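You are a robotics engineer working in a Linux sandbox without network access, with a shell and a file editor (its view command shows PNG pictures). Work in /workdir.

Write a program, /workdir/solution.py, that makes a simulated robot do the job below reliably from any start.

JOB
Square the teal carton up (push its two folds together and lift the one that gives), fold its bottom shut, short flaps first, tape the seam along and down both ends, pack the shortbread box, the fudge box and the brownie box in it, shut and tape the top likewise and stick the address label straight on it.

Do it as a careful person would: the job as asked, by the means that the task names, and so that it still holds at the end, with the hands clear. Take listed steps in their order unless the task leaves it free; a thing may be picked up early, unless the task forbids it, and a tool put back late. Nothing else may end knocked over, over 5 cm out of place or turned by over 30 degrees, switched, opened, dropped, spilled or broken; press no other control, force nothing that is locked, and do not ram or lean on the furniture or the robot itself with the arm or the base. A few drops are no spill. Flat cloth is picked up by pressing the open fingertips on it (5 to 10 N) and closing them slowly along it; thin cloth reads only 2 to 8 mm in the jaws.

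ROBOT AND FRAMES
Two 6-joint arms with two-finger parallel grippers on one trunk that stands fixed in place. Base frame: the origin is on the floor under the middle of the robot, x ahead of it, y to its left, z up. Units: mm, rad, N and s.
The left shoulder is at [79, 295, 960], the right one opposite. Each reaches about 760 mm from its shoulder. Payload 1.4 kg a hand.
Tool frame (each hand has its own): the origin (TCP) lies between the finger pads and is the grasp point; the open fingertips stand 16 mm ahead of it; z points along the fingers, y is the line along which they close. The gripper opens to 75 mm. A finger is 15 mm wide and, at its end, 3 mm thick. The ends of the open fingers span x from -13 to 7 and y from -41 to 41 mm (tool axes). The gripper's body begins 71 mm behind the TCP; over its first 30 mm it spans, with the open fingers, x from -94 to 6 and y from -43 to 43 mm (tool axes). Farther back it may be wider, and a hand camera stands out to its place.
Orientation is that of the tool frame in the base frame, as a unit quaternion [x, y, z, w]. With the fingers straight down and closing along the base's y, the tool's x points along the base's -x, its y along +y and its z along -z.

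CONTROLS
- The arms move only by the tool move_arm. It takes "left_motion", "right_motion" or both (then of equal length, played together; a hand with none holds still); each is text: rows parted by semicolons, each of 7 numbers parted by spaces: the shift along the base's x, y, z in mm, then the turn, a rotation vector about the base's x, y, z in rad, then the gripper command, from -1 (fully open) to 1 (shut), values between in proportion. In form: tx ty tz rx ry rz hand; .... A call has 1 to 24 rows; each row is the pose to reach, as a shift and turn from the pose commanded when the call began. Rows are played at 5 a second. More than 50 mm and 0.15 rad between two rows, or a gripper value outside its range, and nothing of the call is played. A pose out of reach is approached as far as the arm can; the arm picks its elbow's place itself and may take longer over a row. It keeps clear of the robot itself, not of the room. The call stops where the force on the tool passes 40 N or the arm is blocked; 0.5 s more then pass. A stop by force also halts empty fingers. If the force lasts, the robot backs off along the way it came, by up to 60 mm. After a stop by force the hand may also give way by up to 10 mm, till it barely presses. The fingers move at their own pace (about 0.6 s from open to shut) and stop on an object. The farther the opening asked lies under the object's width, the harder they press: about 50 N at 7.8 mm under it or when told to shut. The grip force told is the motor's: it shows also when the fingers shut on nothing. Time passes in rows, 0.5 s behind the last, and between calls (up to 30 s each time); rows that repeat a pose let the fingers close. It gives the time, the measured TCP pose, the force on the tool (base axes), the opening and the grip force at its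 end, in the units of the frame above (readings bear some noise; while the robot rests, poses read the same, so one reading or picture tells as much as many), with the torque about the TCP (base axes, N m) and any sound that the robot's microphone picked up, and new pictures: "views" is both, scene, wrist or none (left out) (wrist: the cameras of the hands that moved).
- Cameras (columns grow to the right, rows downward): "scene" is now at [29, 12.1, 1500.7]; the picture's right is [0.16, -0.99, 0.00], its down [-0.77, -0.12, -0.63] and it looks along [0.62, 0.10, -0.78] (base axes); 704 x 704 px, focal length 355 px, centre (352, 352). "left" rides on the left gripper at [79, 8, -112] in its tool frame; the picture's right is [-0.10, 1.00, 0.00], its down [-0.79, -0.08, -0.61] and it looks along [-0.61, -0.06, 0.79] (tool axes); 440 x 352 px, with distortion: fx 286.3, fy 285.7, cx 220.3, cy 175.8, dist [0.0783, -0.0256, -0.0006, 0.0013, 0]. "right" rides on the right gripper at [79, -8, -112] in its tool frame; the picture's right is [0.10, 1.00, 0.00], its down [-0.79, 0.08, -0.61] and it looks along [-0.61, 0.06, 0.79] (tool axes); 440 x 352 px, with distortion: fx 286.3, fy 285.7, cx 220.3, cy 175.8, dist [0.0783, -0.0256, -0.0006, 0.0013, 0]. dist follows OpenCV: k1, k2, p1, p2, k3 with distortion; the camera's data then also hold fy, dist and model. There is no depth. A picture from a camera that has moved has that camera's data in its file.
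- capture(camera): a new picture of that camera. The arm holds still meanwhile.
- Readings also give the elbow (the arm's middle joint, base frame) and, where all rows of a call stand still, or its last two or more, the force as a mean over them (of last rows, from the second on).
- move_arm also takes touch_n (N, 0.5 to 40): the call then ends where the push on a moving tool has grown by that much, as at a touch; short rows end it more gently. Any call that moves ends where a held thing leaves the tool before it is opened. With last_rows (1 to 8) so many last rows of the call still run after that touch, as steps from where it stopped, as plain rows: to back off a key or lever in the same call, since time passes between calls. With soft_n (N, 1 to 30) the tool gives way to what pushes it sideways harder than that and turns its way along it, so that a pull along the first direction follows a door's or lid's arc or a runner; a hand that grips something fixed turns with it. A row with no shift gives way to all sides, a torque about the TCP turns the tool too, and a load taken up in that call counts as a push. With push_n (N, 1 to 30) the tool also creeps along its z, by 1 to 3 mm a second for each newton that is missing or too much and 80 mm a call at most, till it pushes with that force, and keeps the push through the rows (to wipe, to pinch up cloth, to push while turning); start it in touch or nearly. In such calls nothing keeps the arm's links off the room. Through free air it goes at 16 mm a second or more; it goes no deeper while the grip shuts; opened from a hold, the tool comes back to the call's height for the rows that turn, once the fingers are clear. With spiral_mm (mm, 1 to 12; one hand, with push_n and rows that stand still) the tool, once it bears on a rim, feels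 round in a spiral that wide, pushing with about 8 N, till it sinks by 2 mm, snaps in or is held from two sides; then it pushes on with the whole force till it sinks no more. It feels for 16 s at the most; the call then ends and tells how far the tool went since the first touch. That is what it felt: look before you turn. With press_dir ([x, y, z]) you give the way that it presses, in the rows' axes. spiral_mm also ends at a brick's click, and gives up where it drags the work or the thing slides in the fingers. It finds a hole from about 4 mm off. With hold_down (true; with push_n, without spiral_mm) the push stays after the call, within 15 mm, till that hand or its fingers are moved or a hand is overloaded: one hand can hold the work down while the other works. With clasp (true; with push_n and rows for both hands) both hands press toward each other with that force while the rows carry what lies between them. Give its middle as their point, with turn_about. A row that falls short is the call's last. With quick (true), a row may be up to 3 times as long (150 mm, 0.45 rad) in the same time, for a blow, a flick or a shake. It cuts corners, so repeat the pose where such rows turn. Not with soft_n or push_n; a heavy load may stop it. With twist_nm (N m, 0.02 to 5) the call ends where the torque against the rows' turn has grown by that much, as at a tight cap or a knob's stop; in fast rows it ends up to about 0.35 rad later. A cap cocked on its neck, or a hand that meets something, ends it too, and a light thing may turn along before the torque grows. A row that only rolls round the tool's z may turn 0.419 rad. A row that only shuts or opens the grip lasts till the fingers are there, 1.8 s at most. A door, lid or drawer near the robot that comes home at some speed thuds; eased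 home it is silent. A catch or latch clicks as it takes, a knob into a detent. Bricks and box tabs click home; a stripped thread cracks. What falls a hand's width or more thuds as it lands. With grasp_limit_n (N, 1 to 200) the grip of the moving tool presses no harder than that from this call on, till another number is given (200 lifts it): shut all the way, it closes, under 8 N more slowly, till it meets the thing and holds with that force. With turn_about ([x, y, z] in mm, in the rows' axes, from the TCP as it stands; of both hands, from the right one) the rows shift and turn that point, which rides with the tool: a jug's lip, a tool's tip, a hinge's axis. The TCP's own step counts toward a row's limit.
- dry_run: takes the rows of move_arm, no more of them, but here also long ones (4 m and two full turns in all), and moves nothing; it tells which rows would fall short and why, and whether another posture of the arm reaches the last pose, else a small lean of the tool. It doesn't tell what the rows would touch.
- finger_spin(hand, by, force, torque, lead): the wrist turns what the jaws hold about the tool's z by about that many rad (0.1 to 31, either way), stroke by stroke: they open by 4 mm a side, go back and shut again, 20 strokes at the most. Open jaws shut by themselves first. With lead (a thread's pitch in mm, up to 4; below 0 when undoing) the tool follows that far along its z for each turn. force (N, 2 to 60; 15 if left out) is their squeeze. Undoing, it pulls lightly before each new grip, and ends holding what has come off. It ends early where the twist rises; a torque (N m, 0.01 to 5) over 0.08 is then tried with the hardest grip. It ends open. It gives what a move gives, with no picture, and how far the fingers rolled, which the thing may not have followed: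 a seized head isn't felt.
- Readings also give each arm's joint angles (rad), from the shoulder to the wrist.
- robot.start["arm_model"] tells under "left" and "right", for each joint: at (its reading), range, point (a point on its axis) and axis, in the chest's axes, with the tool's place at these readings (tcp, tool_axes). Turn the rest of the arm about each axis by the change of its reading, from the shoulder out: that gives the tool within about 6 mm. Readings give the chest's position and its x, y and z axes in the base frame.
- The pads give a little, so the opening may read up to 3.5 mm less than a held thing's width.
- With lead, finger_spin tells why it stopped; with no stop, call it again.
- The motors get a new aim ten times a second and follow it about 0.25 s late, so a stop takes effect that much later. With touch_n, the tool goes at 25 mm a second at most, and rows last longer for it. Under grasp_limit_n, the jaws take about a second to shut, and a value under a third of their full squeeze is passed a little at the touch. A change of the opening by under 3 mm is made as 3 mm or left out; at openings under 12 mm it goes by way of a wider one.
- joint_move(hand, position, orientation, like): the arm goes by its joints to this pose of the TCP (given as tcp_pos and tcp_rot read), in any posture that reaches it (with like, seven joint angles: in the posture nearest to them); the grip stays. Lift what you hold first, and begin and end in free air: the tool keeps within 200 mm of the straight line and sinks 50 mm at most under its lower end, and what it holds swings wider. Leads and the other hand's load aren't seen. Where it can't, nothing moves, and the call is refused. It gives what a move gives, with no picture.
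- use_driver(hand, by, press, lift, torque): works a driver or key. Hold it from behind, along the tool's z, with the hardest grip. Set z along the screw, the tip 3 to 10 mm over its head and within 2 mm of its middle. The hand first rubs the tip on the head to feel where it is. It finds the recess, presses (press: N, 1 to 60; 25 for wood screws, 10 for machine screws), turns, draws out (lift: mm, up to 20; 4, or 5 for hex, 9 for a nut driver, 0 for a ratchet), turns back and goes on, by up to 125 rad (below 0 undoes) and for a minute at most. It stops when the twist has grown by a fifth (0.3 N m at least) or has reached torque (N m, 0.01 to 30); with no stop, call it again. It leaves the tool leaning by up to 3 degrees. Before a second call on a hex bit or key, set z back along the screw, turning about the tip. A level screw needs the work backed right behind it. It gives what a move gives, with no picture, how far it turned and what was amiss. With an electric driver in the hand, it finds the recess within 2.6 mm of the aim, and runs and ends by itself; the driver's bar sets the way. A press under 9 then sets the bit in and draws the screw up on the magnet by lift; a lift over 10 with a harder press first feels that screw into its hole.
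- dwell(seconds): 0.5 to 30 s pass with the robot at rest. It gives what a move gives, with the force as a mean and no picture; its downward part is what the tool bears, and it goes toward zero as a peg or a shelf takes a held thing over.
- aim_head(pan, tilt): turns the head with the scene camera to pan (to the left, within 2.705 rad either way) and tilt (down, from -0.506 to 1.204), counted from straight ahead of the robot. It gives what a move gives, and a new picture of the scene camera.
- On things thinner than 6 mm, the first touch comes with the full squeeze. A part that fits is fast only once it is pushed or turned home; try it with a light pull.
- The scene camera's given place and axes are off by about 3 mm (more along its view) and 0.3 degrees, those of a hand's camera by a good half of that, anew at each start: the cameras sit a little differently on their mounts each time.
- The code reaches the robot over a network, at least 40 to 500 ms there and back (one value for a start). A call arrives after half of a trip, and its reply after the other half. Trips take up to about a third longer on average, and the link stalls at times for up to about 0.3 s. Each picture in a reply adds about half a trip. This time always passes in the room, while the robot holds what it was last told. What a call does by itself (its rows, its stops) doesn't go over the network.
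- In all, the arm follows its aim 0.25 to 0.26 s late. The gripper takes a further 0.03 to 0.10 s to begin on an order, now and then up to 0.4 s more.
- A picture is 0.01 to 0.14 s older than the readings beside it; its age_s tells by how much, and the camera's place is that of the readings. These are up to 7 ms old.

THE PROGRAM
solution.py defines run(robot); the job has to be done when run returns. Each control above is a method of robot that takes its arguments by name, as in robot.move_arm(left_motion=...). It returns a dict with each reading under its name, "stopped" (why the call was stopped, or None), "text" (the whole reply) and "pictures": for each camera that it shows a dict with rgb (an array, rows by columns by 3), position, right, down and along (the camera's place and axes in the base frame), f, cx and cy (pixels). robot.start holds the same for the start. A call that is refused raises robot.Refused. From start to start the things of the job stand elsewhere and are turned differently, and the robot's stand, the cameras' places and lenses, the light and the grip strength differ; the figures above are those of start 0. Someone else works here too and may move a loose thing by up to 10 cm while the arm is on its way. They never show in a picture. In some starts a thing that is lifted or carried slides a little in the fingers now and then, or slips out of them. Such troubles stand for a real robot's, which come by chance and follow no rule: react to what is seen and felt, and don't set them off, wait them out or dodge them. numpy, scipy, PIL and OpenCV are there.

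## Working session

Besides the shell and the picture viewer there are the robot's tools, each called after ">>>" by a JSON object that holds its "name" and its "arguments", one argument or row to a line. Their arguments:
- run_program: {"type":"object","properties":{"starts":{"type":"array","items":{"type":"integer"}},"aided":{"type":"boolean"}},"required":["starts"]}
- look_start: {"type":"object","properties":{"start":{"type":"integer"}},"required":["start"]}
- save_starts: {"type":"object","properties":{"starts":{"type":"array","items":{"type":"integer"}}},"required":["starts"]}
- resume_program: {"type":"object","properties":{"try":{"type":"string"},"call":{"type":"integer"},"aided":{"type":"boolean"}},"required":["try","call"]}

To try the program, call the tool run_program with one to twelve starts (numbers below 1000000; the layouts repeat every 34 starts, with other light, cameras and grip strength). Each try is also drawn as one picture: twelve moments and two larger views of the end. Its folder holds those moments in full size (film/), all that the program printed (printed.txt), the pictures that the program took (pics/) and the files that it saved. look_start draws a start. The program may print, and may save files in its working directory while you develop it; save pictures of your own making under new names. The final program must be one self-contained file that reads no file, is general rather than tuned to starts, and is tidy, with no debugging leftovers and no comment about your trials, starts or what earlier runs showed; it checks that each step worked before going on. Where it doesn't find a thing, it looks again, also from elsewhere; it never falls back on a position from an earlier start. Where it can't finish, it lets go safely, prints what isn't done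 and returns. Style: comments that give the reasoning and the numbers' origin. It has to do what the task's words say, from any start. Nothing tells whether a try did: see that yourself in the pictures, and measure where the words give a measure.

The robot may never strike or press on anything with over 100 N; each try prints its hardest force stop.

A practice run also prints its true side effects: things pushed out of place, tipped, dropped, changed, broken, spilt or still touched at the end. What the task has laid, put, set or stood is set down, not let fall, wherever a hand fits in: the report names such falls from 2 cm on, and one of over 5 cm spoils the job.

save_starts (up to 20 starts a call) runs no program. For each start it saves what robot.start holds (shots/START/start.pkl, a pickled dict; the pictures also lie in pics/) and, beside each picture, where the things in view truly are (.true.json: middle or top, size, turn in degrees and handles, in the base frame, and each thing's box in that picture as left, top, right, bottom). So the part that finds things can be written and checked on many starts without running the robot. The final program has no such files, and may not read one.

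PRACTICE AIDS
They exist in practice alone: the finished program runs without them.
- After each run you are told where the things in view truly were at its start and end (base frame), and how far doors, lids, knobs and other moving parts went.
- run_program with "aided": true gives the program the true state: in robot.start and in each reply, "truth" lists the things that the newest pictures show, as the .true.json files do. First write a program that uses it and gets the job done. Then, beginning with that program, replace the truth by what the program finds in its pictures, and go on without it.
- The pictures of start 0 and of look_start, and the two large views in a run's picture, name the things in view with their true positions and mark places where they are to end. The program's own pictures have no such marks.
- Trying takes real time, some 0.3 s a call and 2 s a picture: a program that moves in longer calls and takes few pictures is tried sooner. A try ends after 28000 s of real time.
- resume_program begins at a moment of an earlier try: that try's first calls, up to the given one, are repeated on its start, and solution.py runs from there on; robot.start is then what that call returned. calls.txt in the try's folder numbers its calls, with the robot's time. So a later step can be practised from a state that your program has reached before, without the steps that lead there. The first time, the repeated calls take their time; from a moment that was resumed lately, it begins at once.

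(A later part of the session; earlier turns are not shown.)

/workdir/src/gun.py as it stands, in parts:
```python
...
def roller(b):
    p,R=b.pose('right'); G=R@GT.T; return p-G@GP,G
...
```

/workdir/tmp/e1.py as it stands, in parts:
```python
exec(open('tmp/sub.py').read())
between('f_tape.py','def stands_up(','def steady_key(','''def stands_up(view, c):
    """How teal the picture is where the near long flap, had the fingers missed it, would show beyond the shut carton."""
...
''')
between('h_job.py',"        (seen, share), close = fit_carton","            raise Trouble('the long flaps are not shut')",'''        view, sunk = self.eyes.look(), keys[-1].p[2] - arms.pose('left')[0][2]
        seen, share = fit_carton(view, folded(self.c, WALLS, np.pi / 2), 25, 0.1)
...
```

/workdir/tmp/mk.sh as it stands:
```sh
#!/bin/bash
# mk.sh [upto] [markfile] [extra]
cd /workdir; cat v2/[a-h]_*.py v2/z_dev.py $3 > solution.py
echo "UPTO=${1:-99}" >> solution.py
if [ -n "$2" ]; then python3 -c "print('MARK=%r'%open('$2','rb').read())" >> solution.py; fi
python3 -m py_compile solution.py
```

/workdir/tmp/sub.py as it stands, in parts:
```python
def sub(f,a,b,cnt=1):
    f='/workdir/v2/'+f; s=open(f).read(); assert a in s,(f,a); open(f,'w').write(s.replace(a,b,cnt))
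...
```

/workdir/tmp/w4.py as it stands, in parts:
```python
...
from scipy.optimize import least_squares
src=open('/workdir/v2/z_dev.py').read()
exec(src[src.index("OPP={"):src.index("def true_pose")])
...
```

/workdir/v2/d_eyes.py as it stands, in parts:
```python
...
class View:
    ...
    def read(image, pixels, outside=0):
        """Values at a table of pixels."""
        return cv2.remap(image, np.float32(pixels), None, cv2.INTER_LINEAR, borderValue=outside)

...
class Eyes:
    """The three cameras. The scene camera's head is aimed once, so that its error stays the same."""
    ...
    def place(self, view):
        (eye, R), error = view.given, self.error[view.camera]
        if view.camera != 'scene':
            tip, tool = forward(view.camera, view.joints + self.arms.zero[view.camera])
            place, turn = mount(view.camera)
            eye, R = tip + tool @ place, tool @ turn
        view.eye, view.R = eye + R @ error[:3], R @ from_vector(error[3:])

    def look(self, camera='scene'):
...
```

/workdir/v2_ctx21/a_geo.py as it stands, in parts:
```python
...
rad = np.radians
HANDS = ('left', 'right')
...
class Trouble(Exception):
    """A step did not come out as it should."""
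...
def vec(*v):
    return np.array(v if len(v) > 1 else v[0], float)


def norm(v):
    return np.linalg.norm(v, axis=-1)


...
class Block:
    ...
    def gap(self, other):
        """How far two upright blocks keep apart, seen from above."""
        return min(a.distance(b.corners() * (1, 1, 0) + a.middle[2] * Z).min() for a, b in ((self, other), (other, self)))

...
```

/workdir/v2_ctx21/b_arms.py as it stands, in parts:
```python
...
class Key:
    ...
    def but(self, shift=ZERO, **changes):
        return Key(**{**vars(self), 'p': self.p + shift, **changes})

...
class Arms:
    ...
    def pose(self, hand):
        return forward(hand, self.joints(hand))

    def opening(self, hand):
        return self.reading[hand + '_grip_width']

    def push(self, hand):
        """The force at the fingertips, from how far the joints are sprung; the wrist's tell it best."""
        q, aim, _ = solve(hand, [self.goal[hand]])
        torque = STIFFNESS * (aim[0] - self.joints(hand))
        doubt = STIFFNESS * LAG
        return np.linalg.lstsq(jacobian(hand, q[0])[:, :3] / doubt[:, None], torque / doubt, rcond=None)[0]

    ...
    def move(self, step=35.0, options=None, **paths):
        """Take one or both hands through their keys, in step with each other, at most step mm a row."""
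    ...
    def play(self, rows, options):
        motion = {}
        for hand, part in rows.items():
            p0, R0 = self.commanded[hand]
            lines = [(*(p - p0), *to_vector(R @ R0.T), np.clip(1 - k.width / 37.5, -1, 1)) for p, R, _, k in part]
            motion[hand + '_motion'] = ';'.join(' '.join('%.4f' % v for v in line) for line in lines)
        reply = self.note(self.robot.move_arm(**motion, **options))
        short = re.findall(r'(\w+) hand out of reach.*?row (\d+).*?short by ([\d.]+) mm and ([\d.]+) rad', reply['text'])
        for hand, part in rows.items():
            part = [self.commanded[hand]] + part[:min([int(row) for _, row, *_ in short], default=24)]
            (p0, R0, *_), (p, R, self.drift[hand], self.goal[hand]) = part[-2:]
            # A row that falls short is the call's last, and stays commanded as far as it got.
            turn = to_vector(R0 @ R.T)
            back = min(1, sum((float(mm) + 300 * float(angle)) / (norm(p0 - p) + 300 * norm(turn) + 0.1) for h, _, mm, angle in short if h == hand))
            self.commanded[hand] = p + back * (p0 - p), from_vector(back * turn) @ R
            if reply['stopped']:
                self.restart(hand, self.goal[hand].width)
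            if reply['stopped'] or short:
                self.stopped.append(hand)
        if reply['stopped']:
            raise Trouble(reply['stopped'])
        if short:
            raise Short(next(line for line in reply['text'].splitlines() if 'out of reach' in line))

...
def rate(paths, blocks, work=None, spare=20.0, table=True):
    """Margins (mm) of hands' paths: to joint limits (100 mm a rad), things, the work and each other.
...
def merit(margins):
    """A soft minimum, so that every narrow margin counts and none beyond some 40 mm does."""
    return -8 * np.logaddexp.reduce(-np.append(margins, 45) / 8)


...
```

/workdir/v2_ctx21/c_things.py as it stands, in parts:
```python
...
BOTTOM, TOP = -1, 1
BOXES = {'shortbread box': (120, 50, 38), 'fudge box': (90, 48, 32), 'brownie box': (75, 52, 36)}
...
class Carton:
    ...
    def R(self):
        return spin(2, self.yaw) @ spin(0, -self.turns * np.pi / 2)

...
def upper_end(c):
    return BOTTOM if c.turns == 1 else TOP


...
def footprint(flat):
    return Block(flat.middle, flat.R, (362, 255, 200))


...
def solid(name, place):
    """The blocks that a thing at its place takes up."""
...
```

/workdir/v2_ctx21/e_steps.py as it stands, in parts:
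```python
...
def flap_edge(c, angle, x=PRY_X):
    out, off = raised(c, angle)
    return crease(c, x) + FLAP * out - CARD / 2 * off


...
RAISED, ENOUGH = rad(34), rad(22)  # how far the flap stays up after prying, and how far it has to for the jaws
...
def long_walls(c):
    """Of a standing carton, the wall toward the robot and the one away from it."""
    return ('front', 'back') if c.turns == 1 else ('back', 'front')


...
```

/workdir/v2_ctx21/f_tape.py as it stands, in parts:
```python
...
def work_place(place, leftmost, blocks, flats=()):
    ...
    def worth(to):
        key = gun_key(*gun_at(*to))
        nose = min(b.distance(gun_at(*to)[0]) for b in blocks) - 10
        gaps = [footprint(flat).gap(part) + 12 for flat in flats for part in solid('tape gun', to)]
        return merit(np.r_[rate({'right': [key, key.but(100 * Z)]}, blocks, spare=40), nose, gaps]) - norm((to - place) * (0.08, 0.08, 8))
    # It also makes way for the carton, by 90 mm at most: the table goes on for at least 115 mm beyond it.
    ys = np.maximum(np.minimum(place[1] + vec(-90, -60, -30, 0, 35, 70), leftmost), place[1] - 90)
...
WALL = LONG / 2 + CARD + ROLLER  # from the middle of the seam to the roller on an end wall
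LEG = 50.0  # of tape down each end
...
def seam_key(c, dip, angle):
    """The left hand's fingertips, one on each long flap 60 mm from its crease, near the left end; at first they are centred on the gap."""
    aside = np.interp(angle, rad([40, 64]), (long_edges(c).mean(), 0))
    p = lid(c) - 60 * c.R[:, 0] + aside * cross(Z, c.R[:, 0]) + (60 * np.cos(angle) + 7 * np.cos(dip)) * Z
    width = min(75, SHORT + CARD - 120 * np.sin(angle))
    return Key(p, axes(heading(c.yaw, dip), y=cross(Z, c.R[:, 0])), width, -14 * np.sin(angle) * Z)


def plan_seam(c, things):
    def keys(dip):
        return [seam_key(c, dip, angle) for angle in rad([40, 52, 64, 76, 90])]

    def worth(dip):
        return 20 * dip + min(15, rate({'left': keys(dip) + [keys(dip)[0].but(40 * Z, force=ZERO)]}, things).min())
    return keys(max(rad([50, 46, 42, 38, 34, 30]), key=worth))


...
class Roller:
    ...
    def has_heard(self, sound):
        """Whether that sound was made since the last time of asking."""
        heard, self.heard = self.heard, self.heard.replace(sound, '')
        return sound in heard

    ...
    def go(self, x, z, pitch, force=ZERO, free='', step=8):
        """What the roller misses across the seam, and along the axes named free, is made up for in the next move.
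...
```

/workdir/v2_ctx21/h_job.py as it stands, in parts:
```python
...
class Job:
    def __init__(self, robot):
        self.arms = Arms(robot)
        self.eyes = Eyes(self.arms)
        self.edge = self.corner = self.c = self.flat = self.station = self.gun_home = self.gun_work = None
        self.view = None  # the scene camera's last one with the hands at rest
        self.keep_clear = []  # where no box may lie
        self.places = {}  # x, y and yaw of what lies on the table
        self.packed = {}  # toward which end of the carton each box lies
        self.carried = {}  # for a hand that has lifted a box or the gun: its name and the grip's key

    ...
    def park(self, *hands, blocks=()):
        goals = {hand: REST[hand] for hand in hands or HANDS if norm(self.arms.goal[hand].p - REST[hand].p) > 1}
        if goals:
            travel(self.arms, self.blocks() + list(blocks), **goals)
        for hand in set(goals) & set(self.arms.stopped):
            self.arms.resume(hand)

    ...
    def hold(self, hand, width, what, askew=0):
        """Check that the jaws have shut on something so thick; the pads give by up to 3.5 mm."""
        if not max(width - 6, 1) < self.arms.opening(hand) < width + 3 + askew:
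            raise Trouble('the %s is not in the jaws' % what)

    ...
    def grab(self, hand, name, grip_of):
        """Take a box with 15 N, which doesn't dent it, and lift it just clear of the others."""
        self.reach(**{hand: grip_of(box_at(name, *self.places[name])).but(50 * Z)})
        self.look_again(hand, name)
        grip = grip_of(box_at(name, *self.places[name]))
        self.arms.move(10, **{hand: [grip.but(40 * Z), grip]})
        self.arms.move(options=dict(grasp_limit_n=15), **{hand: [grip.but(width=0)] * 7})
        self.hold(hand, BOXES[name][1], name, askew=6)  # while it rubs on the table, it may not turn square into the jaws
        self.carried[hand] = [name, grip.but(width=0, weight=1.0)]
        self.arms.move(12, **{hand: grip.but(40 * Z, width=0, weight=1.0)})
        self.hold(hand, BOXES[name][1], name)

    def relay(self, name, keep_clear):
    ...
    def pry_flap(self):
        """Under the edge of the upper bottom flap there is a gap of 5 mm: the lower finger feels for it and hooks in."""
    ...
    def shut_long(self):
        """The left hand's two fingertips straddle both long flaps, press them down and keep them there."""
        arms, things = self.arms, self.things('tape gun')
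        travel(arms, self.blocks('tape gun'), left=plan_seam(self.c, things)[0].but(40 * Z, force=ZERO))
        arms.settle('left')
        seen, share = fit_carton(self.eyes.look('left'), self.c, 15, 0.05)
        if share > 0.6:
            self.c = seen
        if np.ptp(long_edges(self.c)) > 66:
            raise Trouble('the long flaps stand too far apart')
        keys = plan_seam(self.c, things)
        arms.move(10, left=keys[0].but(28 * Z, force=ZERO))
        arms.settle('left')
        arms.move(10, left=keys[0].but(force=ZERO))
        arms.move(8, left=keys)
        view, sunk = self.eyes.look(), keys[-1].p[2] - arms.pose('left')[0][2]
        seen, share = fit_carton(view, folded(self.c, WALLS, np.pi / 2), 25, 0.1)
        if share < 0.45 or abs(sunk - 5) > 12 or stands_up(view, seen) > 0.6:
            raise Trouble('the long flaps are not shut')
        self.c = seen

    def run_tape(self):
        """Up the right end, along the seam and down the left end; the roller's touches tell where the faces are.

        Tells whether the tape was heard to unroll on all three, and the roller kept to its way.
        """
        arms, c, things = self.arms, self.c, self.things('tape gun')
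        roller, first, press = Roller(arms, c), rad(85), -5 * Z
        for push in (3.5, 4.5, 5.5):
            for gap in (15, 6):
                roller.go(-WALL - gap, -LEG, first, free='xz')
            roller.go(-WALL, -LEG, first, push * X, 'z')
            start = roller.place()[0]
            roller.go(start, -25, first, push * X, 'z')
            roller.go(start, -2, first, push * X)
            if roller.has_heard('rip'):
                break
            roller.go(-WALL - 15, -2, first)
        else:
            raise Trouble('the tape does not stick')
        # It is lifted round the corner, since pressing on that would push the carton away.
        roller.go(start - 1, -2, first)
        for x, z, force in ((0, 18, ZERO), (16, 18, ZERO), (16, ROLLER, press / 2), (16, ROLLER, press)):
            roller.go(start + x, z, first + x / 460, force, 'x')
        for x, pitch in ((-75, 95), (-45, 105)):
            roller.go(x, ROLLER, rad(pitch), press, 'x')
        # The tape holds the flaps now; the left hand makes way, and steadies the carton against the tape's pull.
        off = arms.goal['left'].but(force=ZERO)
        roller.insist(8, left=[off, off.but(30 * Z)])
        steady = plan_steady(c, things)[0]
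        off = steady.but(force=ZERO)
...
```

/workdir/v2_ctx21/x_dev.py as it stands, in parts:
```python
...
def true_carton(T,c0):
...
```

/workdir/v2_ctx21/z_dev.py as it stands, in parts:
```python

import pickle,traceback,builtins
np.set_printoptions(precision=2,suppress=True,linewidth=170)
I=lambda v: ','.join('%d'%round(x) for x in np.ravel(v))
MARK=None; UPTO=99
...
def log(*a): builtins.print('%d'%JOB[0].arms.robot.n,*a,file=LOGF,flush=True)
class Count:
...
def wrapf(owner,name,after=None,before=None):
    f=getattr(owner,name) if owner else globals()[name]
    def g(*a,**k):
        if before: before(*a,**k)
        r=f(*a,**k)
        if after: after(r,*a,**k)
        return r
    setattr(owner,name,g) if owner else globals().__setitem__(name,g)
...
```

```bash
cd /workdir && cat v2/g_pack.py; grep -n "BOXES" v2/[a-f]_*.py; sed -n 1,30p v2/a_geo.py; sed -n 75,136p v2/c_things.py
```

```text
# ----------------------------------------------------------------- packing

SLOTS = {'shortbread box': (28, 39, rad(14)), 'fudge box': (47, -24, 0), 'brownie box': (52, -24, 0)}
GRIP_DEPTH = 14.0  # fingertips under a box's top: any deeper and the wrist would come between the flaps


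def box_key(box, way, along, pitch, width=0.0, depth=None):
    """The jaws across a box, so far from its middle; way says toward which end the camera points."""
    ahead, up = way * box.R[:, 0], box.R[:, 2]
    R = axes(ahead * np.sin(pitch) - up * np.cos(pitch), x=ahead)
    return Key(box.middle + along * ahead + (box.size[2] / 2 - (depth or box.size[2] - 13)) * up, R, width)


def box_held(box, key):
    """Balls that cover a box in the hand."""
    points = [box.at(x, y, 0) for x in np.linspace(-1, 1, 4) * (box.size[0] / 2 - 12) for y in (-12, 12)]
    return np.column_stack([(points - key.p) @ key.R, np.full(8, box.size[2] / 2)])


def slot(c, name, end):
    """A box's place in the carton. All lie flat, since the short flaps are bent down to 38 mm over the floor.

    The fingers thicken by 16 degrees, so the first box is leant to get it near the far wall.
    """
    along, across, lean = SLOTS[name]
    length, size = c.R[:, 0], vec(BOXES[name])
    middle = c.middle + end * along * length + across * cross(Z, length)
    middle[2] = TABLE + 2 * CARD + size[2] / 2 + 25 * lean + 1
    return Block(middle, spin(2, c.yaw) @ spin(0, lean), size)


def pack_keys(c, name, end, out, pitch):
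    """Down between the flaps, the fingertips so far out from the carton's middle toward the camera's side."""
    place, length, width = slot(c, name, end), c.R[:, 0], cross(Z, c.R[:, 0])
    key = pack_grip(place, name, end, out, pitch, 0)
    lengthwise, across = [((c.middle - place.middle) @ a) * a for a in (length, width)]
    entry = from_vector(rad(16) * length) @ spin(2, c.yaw) @ place.R.T @ key.R  # the wrist can't point straight down so high
    return [key.but(178 * Z + 0.4 * lengthwise + 0.7 * across, R=entry), key.but(120 * Z + 0.1 * lengthwise + 0.6 * across),
            key.but(85 * Z + 0.5 * across), key.but(50 * Z), key]


def pack_grip(box, name, way, out, pitch, width=75.0):
    return box_key(box, way, out - SLOTS[name][0], pitch, width, GRIP_DEPTH)


def plan_pack(c, box, name, ends, things):
    def margins(way, v):
        grip = pack_grip(box, name, way[0], *v)
        return np.r_[rate({'right': [grip, grip.but(45 * Z)]}, things + c.blocks()),
                     rate({'right': pack_keys(c, name, way[1], *v)[::2]}, things), 40 - abs(v[0] - 40)]
    return best_of(margins, [((take, end), [40, 0.27], [36, 0.22], [50, 0.36]) for take in (1, -1) for end in ends], 25)


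def pick_key(box, way, along, pitch, skew, lean):
    """A far box is taken askew; it turns into the jaws as they shut."""
    key = box_key(box, way, along, pitch, 75)
    return key.but(R=spin(2, skew) @ from_vector(lean * box.R[:, 0]) @ key.R)


def plan_pick(hand, box, things):
    """The best grip on a box, as nearly square as reach allows."""
    def margins(way, v):
        grip = pick_key(box, way, *v)
        room = rate({hand: [grip, grip.but(50 * Z)]}, things, spare=60) - (7, 0, 0, 0)  # a second look may put the box farther off
        return np.r_[room, 45 - 15 * abs(v[1]), 45 - 2 * abs(v[0] - 12 * v[1])]
    for skew, lean in ((0, 0), (0.2, 0), (0.38, 0.08)):
        choices = [(way, [12 * pitch, pitch, s, t], [-18, -0.87, -skew, -lean], [18, 0.7, skew, lean])
                   for way in (1, -1) for pitch in (-0.8, -0.3, 0.3, 0.7) for s in {-skew, skew} for t in {-lean, lean}]
        plan = best_of(margins, choices, 40, 2)
        if plan[2].min() > 15:
            break
    return plan


def rake_keys(box, turn, dip):
    """The fingertips reach just over a box's far edge; their slanting backs then wedge it along."""
    ahead = box.R[:, 1] * np.sign(box.R[0, 1])
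    z = heading(azimuth(ahead) + turn, dip)
    R = axes(z, y=cross(Z, z))
    edge = box.middle + box.size[1] / 2 * ahead + box.size[2] / 2 * Z - 7 * R[:, 0]
    way = (-20, 45, 0), (8, 8, 0), (7, -8, 1), (-10, -12, 1.5), (-45, -12, 1.5), (-30, 5, 0), (-30, 45, 0)
    return [Key(edge + x * ahead + z * Z, R, max(0, 30 - 60 * abs(turn)), force * R[:, 0]) for x, z, force in way]


def plan_rake(box, things):
    def margins(hand, v):
        return np.r_[rate({hand: rake_keys(box, *v)[:5:2]}, things, spare=25) + (0, 15, 0, 0), 30 * v[1], 30 - 30 * abs(v[0])]
    return best_of(margins, [(hand, [-0.3 * SIDE[hand], 0.6], [-0.6, 0.5], [0.6, 1.2]) for hand in HANDS], 60)


def room_at(hand, keys, blocks):
    """For each of many keys, the least margin of the open hand there and 45 mm higher."""
    margins = []
    for up in (0, 45):
        q, room = inverse(hand, vec([k.p for k in keys]) + up * Z, vec([k.R for k in keys]))
        balls = arm_balls(hand, q, np.full(len(q), 75.0))
        margins += [100 * room] + [(b.distance(balls) - RADII).min(1) for b in blocks + BODY]
    return np.min(margins, 0)


def plan_spot(box, name, hand, grip, now, later, corner, keep_clear):
    """Where to put a box down among the blocks that are there now; if possible where it can later be taken for packing."""
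    spots = [Block((x, y, box.middle[2]), spin(2, yaw), box.size) for x in np.arange(corner[0] + 30, 660, 20)
             for y in np.arange(corner[1] + 40, 330, 20) for yaw in rad(np.arange(0, 360, 20))]
    outline = vec([[spot.at(x, y, 0) for x in np.linspace(-0.5, 0.5, 4) * box.size[0] for y in (-26, 26)] for spot in spots])
    room = np.min([b.distance(outline).min(1) - 8 for b in now + keep_clear] + [(outline[..., :2] - corner).min((1, 2)) + 10], 0)
    spots, room = [s for s, r in zip(spots, room) if r > 0], room[room > 0]
    put = np.minimum(room + 4, room_at(hand, [box_key(spot, *grip) for spot in spots], now))
    take = np.maximum(*[room_at('right', [pack_grip(spot, name, way, 40, 0.25) for spot in spots], later) for way in (1, -1)])
    worth = np.minimum(put, 25) + 5 * np.minimum(put - 8, 0) + np.clip(take, -30, 25) + 0.02 * np.minimum(room, 80)
    return spots[worth.argmax()], worth.max()


def plan_relay(box, name, now, *where):
    """Hand, grip and new place for a box; None if neither hand gets hold of it."""
    plans = []
    for hand in HANDS:
        way, v, margin = plan_pick(hand, box, now)
        if margin.min() > 0:
            spot, worth = plan_spot(box, name, hand, (way, *v[:2]), now, *where)
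            plans.append((worth + 2 * min(margin.min(), 20), hand, way, v, spot))
    return max(plans, key=lambda plan: plan[0], default=None)
v2/c_things.py:9:BOXES = {'shortbread box': (120, 50, 38), 'fudge box': (90, 48, 32), 'brownie box': (75, 52, 36)}
v2/c_things.py:96:    return Block((x, y, TABLE + BOXES[name][2] / 2), spin(2, yaw), BOXES[name])
v2/c_things.py:122:    if name in BOXES:
v2/d_eyes.py:403:for box, paint in zip(BOXES, ('yellow', 'pink', 'blue')):
v2/d_eyes.py:434:    place, share = fit_whole(view, LOOKS[name][0], guess, 30, np.pi / 2 if name in BOXES else 0.3)
"""Make up, pack, tape and label the teal carton with two arms.

Units are mm, rad, N and s in the robot's base frame. A hand's pose is the
point midway between its fingertips together with its tool axes.
"""
import re
from contextlib import suppress

import cv2
import numpy as np
from scipy.optimize import least_squares
from scipy.spatial.distance import cdist
from scipy.spatial.transform import Rotation

X, Y, Z = np.eye(3)
ZERO = np.zeros(3)
rad = np.radians
HANDS = ('left', 'right')
SIDE = {'left': 1, 'right': -1}
TABLE = 740.0  # height of the table top


class Trouble(Exception):
    """A step did not come out as it should."""


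# ---------------------------------------------------------------- geometry

def vec(*v):
    return np.array(v if len(v) > 1 else v[0], float)
    def blocks(self):
        return list(self.panels().values())

    def body(self):
        """The walls and what they enclose, as one block."""
        return Block(self.middle, self.R, (LONG + 2 * CARD, 2 * RIM['long'] + CARD, SHORT + 2 * CARD))


def upper_end(c):
    return BOTTOM if c.turns == 1 else TOP


def flat_at(x, y, yaw):
    return Carton(0, 0, yaw).moved_to(vec(x, y))


def footprint(flat):
    return Block(flat.middle, flat.R, (362, 255, 200))


def box_at(name, x, y, yaw):
    return Block((x, y, TABLE + BOXES[name][2] / 2), spin(2, yaw), BOXES[name])


# The gun's own axes: x from handle to nose, y toward the side with the roll, z off the table
# when it lies there; the origin is the middle of its roller.
HANDLE = Block((-235, 29, 0), np.eye(3), (120, 22, 32))
GUN = [HANDLE, Block((-113, 58, 0), np.eye(3), (104, 104, 58)), Block((-30, 16, 0), np.eye(3), (84, 56, 58))]


def gun_at(x, y, yaw):
    """The roller and axes of the gun lying with its centre of gravity at x, y."""
    return vec(x, y, TABLE + 29) - spin(2, yaw) @ GUN_CENTRE, spin(2, yaw)


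def label_at(x, y, yaw):
    """The label on its feeder, whose edge it overhangs by 20 mm toward -x."""
    return Block((x, y, TABLE + 75), spin(2, yaw), (90, 56, 0.3))


def tray_at(x, y, yaw, height=16):
    """The wooden tray of another job, to the left."""
    return Block((x, y, TABLE + height / 2), spin(2, yaw), (260, 190, height))


def solid(name, place):
    """The blocks that a thing at its place takes up."""
    if name in BOXES:
        return [box_at(name, *place)]
    if name == 'tape gun':
        return [block.placed(*gun_at(*place)) for block in GUN]
    if name == 'label':
        label = label_at(*place)
        return [Block(label.at(38, 0, -37.5), label.R, (118, 120, 75)), label]
    return [tray_at(*place, 105)]  # with the biscuits that stand on it


DEPTH = 400.0  # of the free part of the table; behind it the leaflets lean back


def leaflets(edge):
    return Block((edge + DEPTH + 60, 0, TABLE + 130), spin(1, rad(23)), (10, 2000, 290))
```

```bash
cd /workdir && ls -d runs/123* && grep -n "RUN_TAPE" runs/123_start198/log.txt | head; awk '/RUN_TAPE/{c++} c>=1 && c<=2 && /roll|heard|!|taped|strip/' runs/123_start198/log.txt | cut -c1-90 | head -75
```

```text
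runs/123_start173
runs/123_start174
runs/123_start175
runs/123_start179
runs/123_start180
runs/123_start183
runs/123_start186
runs/123_start187
runs/123_start192
runs/123_start193
runs/123_start195
runs/123_start198
114:268 RUN_TAPE
160:323 RUN_TAPE
321:544 RUN_TAPE
269   roll -135,-50,85 -136,-3,-50
270   roll -126,-50,85 -129,-2,-49
271   roll -120,-50,85 -125,0,-48
272   roll -125,-25,85 -125,3,-31
273   roll -125,-2,85 -117,0,1  rip
274   roll -126,-2,85 -124,0,0
275   roll -125,18,85 -124,0,18
276   roll -109,18,86 -108,-2,20
277   roll -109,12,86 -108,6,6  rip
278   roll -109,12,86 -106,4,4
279   roll -75,12,95 -79,-1,7
280   roll -45,12,105 -46,0,9
284    ! None heard: snap
284   roll 0,12,118 -1,-1,10  snap
285   roll 40,12,132 39,-2,11
286   roll 75,12,146 76,0,12
287   roll 91,12,146 91,1,11
288   roll 93,14,146 93,-1,17
289   roll 119,14,146 123,-2,15
290   roll 119,-10,146 122,-3,-10
291   roll 115,-10,146 111,3,-9
292   roll 110,-10,146 109,0,-9
293   roll 110,-30,146 109,-1,-27
294   roll 110,-48,146 110,-1,-45
295   roll 110,-48,138 109,-2,-48
296   roll 120,-50,146 122,1,-52
297   roll 160,-50,146 160,1,-51
298   roll 160,60,110 160,-2,61
299   roll -200,70,80 -202,2,72
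308 strip good False
310 taped False 67,100 100,100 100,100
324   roll -135,-50,85 -137,-1,-49
325   roll -126,-50,85 -129,-2,-49
326   roll -120,-50,85 -125,-2,-49  rip
327   roll -124,-25,85 -126,1,-29
328   roll -124,-2,85 -126,1,-6
329   roll -125,-2,85 -131,1,-4
330   roll -124,18,85 -128,0,15
331   roll -108,18,86 -106,-3,19
332   roll -108,12,86 -106,0,13  snap, rip
333   roll -108,12,86 -108,0,11
334   roll -75,12,95 -80,1,13  rip
335   roll -45,12,105 -44,0,15  rip
339   roll 0,12,118 3,1,16  rip, rip
340   roll 40,12,132 40,-1,15  rip, rip
341   roll 75,12,146 75,2,15  rip, rip
342   roll 92,12,146 104,1,-4
343   roll 94,17,146 100,0,12
344   roll 120,17,146 121,0,14
345   roll 120,-7,146 122,-1,-8
346   roll 116,-7,146 102,7,-2
347   roll 102,-7,146 92,-1,-3  rip
348   roll 102,-27,146 89,4,-28
349   roll 102,-45,146 89,2,-45
350   roll 102,-45,138 85,2,-46
351    ! None heard: snap
351   roll 102,-45,130 83,1,-45  snap
352   roll 112,-50,138 113,-8,-54
353   roll 160,-50,138 159,-2,-56
354   roll 160,60,110 160,-4,60
355   roll -200,70,80 -204,2,70
364 strip good False
366 taped True 0,100 0,100 0,100
```

```bash
cd /workdir && for s in 173 174 175 179 180 183 186 187 192 193 198; do awk -v s=$s '/RUN_TAPE/{if(l)print l; l=s": "; n=0} /  roll/{n++; if(n>=3&&n<=11){l=l" "$4 ($5~/rip/?"r":"") ($0~/snap/?"S":"")}} END{print l}' runs/123_start$s/log.txt; done
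```

```text
173:  -121,-1,-47r -121,2,-28r -118,1,0 -122,0,0 -121,-1,17 -107,-2,20 -107,2,8r -107,3,7 -75,1,8r
173:  -124,1,-48r -124,0,-27 -123,1,-2 -127,-1,1 -124,0,19 -109,-2,18 -106,2,11r -106,2,10 -79,-2,11r
174:  -123,1,-50r -124,1,-30r -81,7,-1r -117,-4,2 -119,-3,19 -111,-3,22 -104,7,3 -102,8,-3 -76,2,-1
174:  -124,-1,-48 -125,2,-28r -125,1,-4 -130,0,-1 -126,1,18 -107,-3,19 -104,1,9r -106,4,7 -80,-1,9r
175:  -123,0,-48r -124,0,-27r -121,0,-4 -124,1,-3 -123,0,16 -107,-1,19 -106,3,7r -107,3,4 -78,-1,7r
175:  -127,0,-50r -127,2,-28r -118,1,3 -123,0,4 -124,-1,19 -112,-2,19 -106,4,6 -106,5,4 -82,-2,6r
179:  -126,1,-48r -127,2,-29r -114,-1,3 -116,-3,4 -117,-1,18 -113,-2,19 -107,5,4 -108,4,3r -77,1,4r
179:  -125,1,-47r -126,2,-31 -81,5,-1r -117,-4,0 -119,-3,18 -111,-1,19 -109,4,7 -107,6,-2 -69,3,-1
180:  -123,1,-49r -123,2,-29r -123,1,-5 -125,1,-3 -123,-3,19 -106,-2,20 -107,0,10r -107,1,9 -78,2,9r
180:  -124,1,-46r -123,3,-29 -124,3,-7 -126,0,-5 -122,-2,17 -110,-3,21 -105,3,10r -105,3,8 -78,1,9r
183:  -122,1,-49r -123,1,-29r -76,6,-1 -115,-4,1 -119,-2,16 -109,-1,21 -101,7,1 -102,6,-3 -76,2,0
186:  -125,2,-50r -124,2,-30 -73,5,-2r -114,-7,4 -120,-1,18 -108,0,20 -103,7,3 -106,6,-3 -73,2,-2
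186:  -126,0,-48r -126,2,-29r -116,1,6r -122,0,6 -121,0,25 -111,-1,20 -110,2,7r -109,2,7 -78,0,7r
186:  -128,1,-49r -128,2,-28 -93,2,3 -122,-2,3 -123,-2,20 -113,-2,20 -110,4,9 -108,6,0r -76,1,2r
187:  -125,1,-49r -125,2,-27r -105,-1,1r -118,-2,1 -120,0,17 -112,-1,18 -107,4,2 -108,5,1 -75,1,1r
187:  -128,-1,-46r -128,1,-32r -120,0,2r -129,0,3 -126,2,17 -112,-3,18 -108,4,6 -106,5,5 -80,2,6r
192:  -122,2,-50r -122,1,-28r -121,0,-3r -125,1,-3 -122,-2,18 -106,-1,20 -104,2,10r -104,3,8 -79,0,9r
193:  -123,1,-48r -123,2,-30 -114,-2,1r -123,-1,2 -121,0,20 -107,-1,20 -105,7,5 -104,5,3 -78,0,5r
193:  -126,2,-47r -126,1,-29 -102,0,6 -118,0,4 -120,0,17 -114,-4,18 -108,4,5r -106,3,3 -76,2,6r
198:  -125,0,-48 -125,3,-31 -117,0,1r -124,0,0 -124,0,18 -108,-2,20 -108,6,6r -106,4,4 -79,-1,7
198:  -125,-2,-49r -126,1,-29 -126,1,-6 -131,1,-4 -128,0,15 -106,-3,19 -106,0,13S -108,0,11 -80,1,13r
198:  -125,0,-46r -124,2,-31 -96,2,3r -116,-2,3 -119,-1,18 -112,-1,21 -106,6,4 -106,5,2 -76,0,4
```

```bash
cd /workdir && cat > tmp/ed22.py <<'EOF'
exec(open('tmp/sub.py').read())
sub('b_arms.py', """            if reply['stopped'] or short:
                self.stopped.append(hand)
        if reply['stopped']:
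            raise Trouble(reply['stopped'])
        if short:
""", """        if reply['stopped']:
            self.stopped = list(HANDS)  # a stop also makes the other hand give up its push
            raise Trouble(reply['stopped'])
        if short:
            self.stopped += rows
""")
sub('h_job.py', """        for hand in set(goals) & set(self.arms.stopped):
""", """        for hand in set(hands or HANDS) & set(self.arms.stopped):
""")
sub('h_job.py', """                roller.go(-WALL - gap, -LEG, first, free='xz')
            roller.go(-WALL, -LEG, first, push * X, 'z')
            start = roller.place()[0]
            roller.go(start, -25, first, push * X, 'z')
            roller.go(start, -2, first, push * X)
            if roller.has_heard('rip'):
                break
            roller.go(-WALL - 15, -2, first)
        else:
            raise Trouble('the tape does not stick')
        # It is lifted round the corner, since pressing on that would push the carton away.
        roller.go(start - 1, -2, first)
""", """                roller.go(-WALL - gap, -LEG - 5, first, free='xz')
            roller.go(-WALL, -LEG - 5, first, push * X, 'z')
            start = roller.place()[0]
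            roller.go(start, -27, first, push * X, 'z')
            if roller.has_heard('rip'):
                break
            roller.go(-WALL - 15, -27, first)
        else:
            raise Trouble('the tape does not stick')
        # The roller may stand 14 mm higher than it is read. It is lifted round the corner, since pressed it would jump over it.
        roller.go(start, -15, first, push * X)
        roller.go(start - 1, -15, first)
""")
sub('f_tape.py', """        return [seam_key(c, dip, angle) for angle in rad([40, 52, 64, 76, 90])]
""", """        return [seam_key(c, dip, angle) for angle in rad([90] if shut else [40, 52, 64, 76, 90])]
""")
sub('f_tape.py', """def plan_seam(c, things):
""", """def plan_seam(c, things):
    shut = min(c.flaps[upper_end(c), wall] for wall in long_walls(c)) > rad(80)

""")
sub('h_job.py', """        if share > 0.6:
            self.c = seen
        if np.ptp""", """        if share > 0.75:
            self.c = seen
        if np.ptp""")
sub('f_tape.py', """        gaps = [footprint(flat).gap(part) + 12 for flat in flats for part in solid('tape gun', to)]
        return merit(np.r_[rate({'right': [key, key.but(100 * Z)]}, blocks, spare=40), nose, gaps]) - norm((to - place) * (0.08, 0.08, 8))
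""", """        gaps = [footprint(flat).gap(part) + 20 for flat in flats for part in solid('tape gun', to)]
        cost = norm((to - place) * (0.08, 0.08, 8)) + 0.18 * max(0, place[1] - to[1])  # to the right the table ends
        return merit(np.r_[rate({'right': [key, key.but(100 * Z)]}, blocks, spare=40), nose, gaps]) - cost
""")
sub('h_job.py', """        self.hold(hand, BOXES[name][1], name, askew=6)  # while""", """        length, width, height = BOXES[name]
        if -4 < self.arms.opening(hand) - height < 3:
            BOXES[name] = length, height, width
            raise Trouble('the %s has rolled onto its side' % name)
        self.hold(hand, width, name, askew=6)  # while""")
sub('h_job.py', """        self.arms.move(12, **{hand: grip.but(40 * Z, width=0, weight=1.0)})
        self.hold(hand, BOXES[name][1], name)
""", """        self.arms.move(12, **{hand: grip.but(40 * Z, width=0, weight=1.0)})
        self.hold(hand, width, name)
""")
sub('h_job.py', """        self.eyes = Eyes(self.arms)
""", """        self.eyes = Eyes(self.arms)
        BOXES.update({name: sorted(size, reverse=True) for name, size in BOXES.items()})  # at first they all lie flat
""")
sub('a_geo.py', "from scipy.optimize import least_squares\n", "")
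sub('z_dev.py', "import pickle,traceback,builtins\n", "import pickle,traceback,builtins\nfrom scipy.optimize import least_squares\n")
EOF
python3 tmp/ed22.py; grep -n "least_squares" v2/[a-i]_*.py tmp/look.py tmp/sweep.py | head; cat tmp/look.py | head -20; grep -n "def long_walls" -A4 v2/*.py; sed -n 395,415p v2/d_eyes.py
```

```text
exec(open('/workdir/tmp/vlib.py').read())
import glob
def getlook(run,n):
    e=pickle.load(open('/workdir/runs/%s/look_%04d.pkl'%(run,n),'rb')); e['pic']['rgb']=cv2.imdecode(e['pic']['rgb'],1)
    st=pickle.loads(e['state']); a=Arms.__new__(Arms); a.__dict__.update(unpack(st['arms'])); a.reading=dict(st['reading'])
    class R:
        def capture(s,camera): return {'pictures':{camera:e['pic']}}
    a.robot=R(); ey=Eyes(a); ey.error=st['error']; j=Job.__new__(Job); j.arms,j.eyes=a,ey; j.__dict__.update(unpack(st['job']))
    return ey.look(e['cam']),j,e['truth']
CLS={'Key':Key,'Block':Block,'Carton':Carton}
def unpack(o):
    if isinstance(o,dict): return {k:unpack(v) for k,v in o.items()}
    if isinstance(o,list): return [unpack(v) for v in o]
    if isinstance(o,tuple) and len(o)==3 and isinstance(o[0],str) and o[0]=='@': x=object.__new__(CLS[o[1]]); x.__dict__.update(o[2]); return x
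    return o
def looks(run): return [int(f[-8:-4]) for f in sorted(glob.glob('/workdir/runs/%s/look_*.pkl'%run))]
v2/e_steps.py:254:def long_walls(c):
v2/e_steps.py-255-    """Of a standing carton, the wall toward the robot and the one away from it."""
v2/e_steps.py-256-    return ('front', 'back') if c.turns == 1 else ('back', 'front')
v2/e_steps.py-257-
v2/e_steps.py-258-


# What is looked for on the table: its model, its colour with the height and width at which that lies, and how it may be turned.
LOOKS = {'carton': (lambda *v: carton_parts(flat_at(*v)), 'teal', 8, 260, -np.pi / 2, rad(50)),
         'tape gun': (lambda *v: gun_parts(*gun_at(*v)), 'red', 50, 120, 0.5, np.pi / 2),
         'handle': (lambda *v: handle_parts(*by_handle(*v)), 'red', 45, 64, 0.5, np.pi / 2),
         'label': (lambda *v: [(label_at(*v), 'white', '')], 'white', 75, 64, 0, rad(45)),
         'tray': (lambda *v: [(tray_at(*v), 'tan', 'tan')], 'tan', 16, 200, 0, rad(10))}
for box, paint in zip(BOXES, ('yellow', 'pink', 'blue')):
    LOOKS[box] = (lambda *v, box=box, paint=paint: [(box_at(box, *v), paint, paint)], paint, 25, 80, 0, np.pi / 2)


def handle_parts(*place):
    """From close by only the gun's handle is to be trusted: the roll's face may mirror the light."""
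    return gun_parts(*gun_at(*place))[:1]


def by_handle(x, y, yaw):
    """The place of the gun whose handle lies at x, y."""
    return vec(x, y, yaw) + spin(2, yaw) @ (GUN_CENTRE - HANDLE.middle)
```

```bash
cd /workdir && for s in 186 175 183 180 187 195 173 193; do echo "== $s"; awk '/PRY_FLAP/{on=1} on&&/PRY_FLAP|plan_pry|carton 15|PRINT|hold flap|!/{print} /=====.* 3 /{exit}' runs/123_start$s/log.txt | cut -c1-150 | head -22; done
```

```text
== 186
133 PRY_FLAP
133    plan_pry 44,43,27,14,26,78,42,26,37,11
136   carton 15 0.64 452,-239 y-77 t0 s2 f0,0,0,0 true 463,-234 y-74 t0 s2 f0,0,0,0
136    plan_pry 42,40,27,12,24,75,42,27,37,9
152 PRINT trying again: the finger slipped off the flap
164 PRY_FLAP
164    plan_pry 43,42,27,14,26,78,42,26,37,11
167   carton 15 0.78 453,-240 y-77 t0 s2 f0,0,0,0 true 464,-234 y-74 t0 s2 f0,0,0,0
167    plan_pry 42,37,26,13,24,76,42,27,37,10
184 PRINT trying again: the finger slipped off the flap
196 PRY_FLAP
196    plan_pry 41,42,27,14,26,78,42,26,37,12
199   carton 15 0.71 453,-240 y-77 t0 s2 f0,0,0,0 true 464,-234 y-74 t0 s2 f0,0,0,0
199    plan_pry 39,47,29,13,25,76,40,24,37,9
216 PRINT trying again: the finger slipped off the flap
228 PRY_FLAP
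228    plan_pry 39,49,27,15,27,78,41,25,37,12
231   carton 15 0.55 452,-240 y-78 t0 s2 f0,0,0,0 true 465,-235 y-74 t0 s2 f0,0,0,0
231    plan_pry 41,47,29,12,24,75,41,25,37,9
252   hold flap 3.0
264   hold flap 2.8
267   hold flap 2.8
== 175
150 PRY_FLAP
150    plan_pry 32,47,24,30,27,84,20,24,18,19
153   carton 15 0.91 471,-202 y-91 t0 s2 f0,0,0,0 true 484,-199 y-91 t0 s2 f0,0,0,0
153    plan_pry 41,35,27,29,25,83,24,18,20,20
169 PRINT trying again: the finger slipped off the flap
182 PRY_FLAP
182    plan_pry 32,47,24,30,27,84,20,24,18,19
185   carton 15 0.96 472,-201 y-91 t0 s2 f0,0,0,0 true 485,-199 y-91 t0 s2 f0,0,0,0
185    plan_pry 38,36,27,29,25,84,23,18,21,20
207   hold flap 2.6
219   hold flap 2.6
221   hold flap 2.6
227   hold flap 2.6
== 183
125 PRY_FLAP
125    plan_pry 20,10,11,16,14,82,14,32,18,11
128   carton 15 1.00 443,-241 y-92 t0 s2 f0,0,0,0 true 449,-244 y-92 t0 s2 f0,0,0,0
128    plan_pry 20,10,14,15,12,83,10,32,22,14
150 PRINT trying again: the finger slipped off the flap
162 PRY_FLAP
162    plan_pry 21,11,9,16,14,80,13,32,18,10
165   carton 15 0.80 447,-239 y-90 t0 s2 f0,0,0,0 true 450,-244 y-92 t0 s2 f0,0,-9,0
165    plan_pry 19,7,13,15,12,80,11,32,20,12
187   hold flap 2.7
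199   hold flap 2.7
201   hold flap 2.7
207   hold flap 2.7
== 180
111 PRY_FLAP
111    plan_pry 42,47,28,14,28,67,42,25,37,11
114   carton 15 1.00 479,-215 y-89 t0 s2 f0,0,0,0 true 481,-206 y-88 t0 s2 f0,0,0,0
114    plan_pry 39,44,28,15,29,67,43,25,37,11
129 PRINT trying again: the finger slipped off the flap
142 PRY_FLAP
142    plan_pry 39,34,19,23,31,79,20,23,19,18
145   carton 15 0.98 478,-215 y-89 t0 s2 f0,0,0,0 true 481,-206 y-88 t0 s2 f0,0,0,0
145    plan_pry 33,32,20,23,29,79,19,22,20,20
168   hold flap 2.7
180   hold flap 2.7
183   hold flap 2.7
189   hold flap 2.6
== 187
106 PRY_FLAP
106    plan_pry 65,27,31,15,31,68,37,32,37,13
109   carton 15 1.00 470,-180 y-79 t0 s2 f0,0,0,0 true 476,-173 y-78 t0 s2 f0,0,0,0
109    plan_pry 61,26,33,15,30,68,35,32,37,12
129 PRINT trying again: the finger slipped off the flap
142 PRY_FLAP
142    plan_pry 62,28,30,15,32,68,37,32,37,14
145   carton 15 0.88 472,-180 y-78 t0 s2 f0,0,0,0 true 477,-174 y-78 t0 s2 f0,0,-7,0
145    plan_pry 65,26,32,15,31,68,36,32,37,13
164   hold flap 2.7
176   hold flap 2.7
179   hold flap 2.7
185   hold flap 2.7
== 195
115 PRY_FLAP
115    plan_pry 38,40,22,27,29,82,21,19,22,20
118   carton 15 0.64 474,-223 y-88 t0 s2 f0,0,0,0 true 484,-218 y-92 t0 s2 f0,0,0,0
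118    plan_pry 40,42,27,13,27,68,43,25,37,10
126    ! stopped in row 2 (right hand): the force on the tool passed its limit at 48 N (the readings are from after the stop); the commanded pose is n
126 PRINT trying again: stopped in row 2 (right hand): the force on the tool passed its limit at 48 N (the readings are from after the stop); the comm
140 PRY_FLAP
140    plan_pry 38,38,21,26,29,82,22,18,21,20
142    ! stopped in row 3 (left hand): the force on the tool passed its limit at 46 N (the readings are from after the stop); the commanded pose is no
142    ! left hand out of reach, approached as far as the arm can: row 3 (row 3: the arm is stretched; short by 10.0 mm and 0.017 rad)
142 PRINT trying again: stopped in row 3 (left hand): the force on the tool passed its limit at 46 N (the readings are from after the stop); the comma
157 PRY_FLAP
157    plan_pry 37,40,22,27,29,82,21,19,22,20
160   carton 15 0.66 476,-222 y-88 t0 s2 f0,0,0,0 true 484,-218 y-92 t0 s2 f0,0,0,0
160    plan_pry 36,39,18,20,24,78,20,22,21,19
167    ! stopped in row 2 (right hand): the force on the tool passed its limit at 54 N (the readings are from after the stop); the commanded pose is n
167 PRINT trying again: stopped in row 2 (right hand): the force on the tool passed its limit at 54 N (the readings are from after the stop); the comm
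172    ! left hand out of reach, approached as far as the arm can: row 22 (row 22: the arm can't take that pose from this posture; short by 14.0 mm an
172 PRINT trying again: left hand out of reach, approached as far as the arm can: row 22 (row 22: the arm can't take that pose from this posture; shor
173    ! stopped in row 1 (left hand): the force on the tool passed its limit at 40 N (the readings are from after the stop); the commanded pose is no
173    ! left hand out of reach, approached as far as the arm can: row 1 (row 1: the arm can't take that pose from this posture; short by 10.0 mm and 
185 PRY_FLAP
== 173
286 PRY_FLAP
286    plan_pry 27,5,12,16,15,82,10,32,22,14
289   carton 15 0.69 447,-234 y-88 t0 s2 f0,0,0,0 true 455,-238 y-91 t0 s2 f0,0,0,0
289    plan_pry 37,21,17,16,15,79,18,22,16,9
312   hold flap 2.8
324   hold flap 3.4
327   hold flap 3.7
333   hold flap 3.3
== 193
178 PRY_FLAP
178    plan_pry 29,32,26,27,26,83,20,19,22,20
181   carton 15 0.97 472,-208 y-91 t0 s2 f0,0,0,0 true 480,-202 y-91 t0 s2 f0,0,0,0
181    plan_pry 32,40,24,27,26,83,19,22,19,19
201   hold flap 2.7
213   hold flap 2.9
215   hold flap 2.7
221   hold flap 2.7
```

```bash
cd /workdir && cat > tmp/xpry.py <<'EOF'
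PRY=[None]
def pry_before(j): PRY[0]=dict(n=0,c=None)
def pry_plan(r,c,things):
    if PRY[0] is not None: PRY[0]['c']=c; PRY[0]['plans']=PRY[0].get('plans',0)+1
wrapf(None,'plan_pry',pry_plan)
def pry_moved(r,arms,*a,**k):
    P=PRY[0]
    if P is None or P.get('plans',0)<2: return
    P['n']+=1; c=P['c']; p,R=arms.pose('right'); g=arms.goal['right']
    tip=p-R[:,1]*np.sign(R[2,1])*g.width/2; aim=g.p-g.R[:,1]*np.sign(g.R[2,1])*g.width/2; e=flap_edge(c,0)
    s='   m%d aim %s tip %s dip %.0f push %s F %s LF %s'%(P['n'],((aim-e)@c.R).round(1),((tip-e)@c.R).round(1),np.degrees(np.arcsin(-R[2,2])),I(arms.push('right')@c.R),I(vec(arms.reading['right_force'])@c.R),I(vec(arms.reading['left_force'])@c.R))
    if P['n'] in(2,8,9,10,12,15):
        JOB[0].eyes.look('right'); t=true_carton(TRUTH,c); s+=' LOOK true edge %s flap %s'%(I((flap_edge(t,0)-e)@c.R),[(n[12:],round(x['now'],1),round(x['centre'][2],1)) for n,x in TRUTH.items() if n.endswith('bottom flap') and ('back' in n or 'front' in n)])
    log(s)
    if P['n']>=20: PRY[0]=None
wrapf(Arms,'move',pry_moved)
wrapf(Job,'pry_flap',before=pry_before,after=lambda *a:PRY.__setitem__(0,None))
wrapf(Job,'let_go',before=lambda *a:PRY.__setitem__(0,None))
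def _swing(self):
    if -self.c.flaps[BOTTOM,'back']<ENOUGH: self.pry_flap()
Job.swing=_swing
EOF
tmp/mk.sh 3 "" tmp/xpry.py
```

```text
(no output)
```

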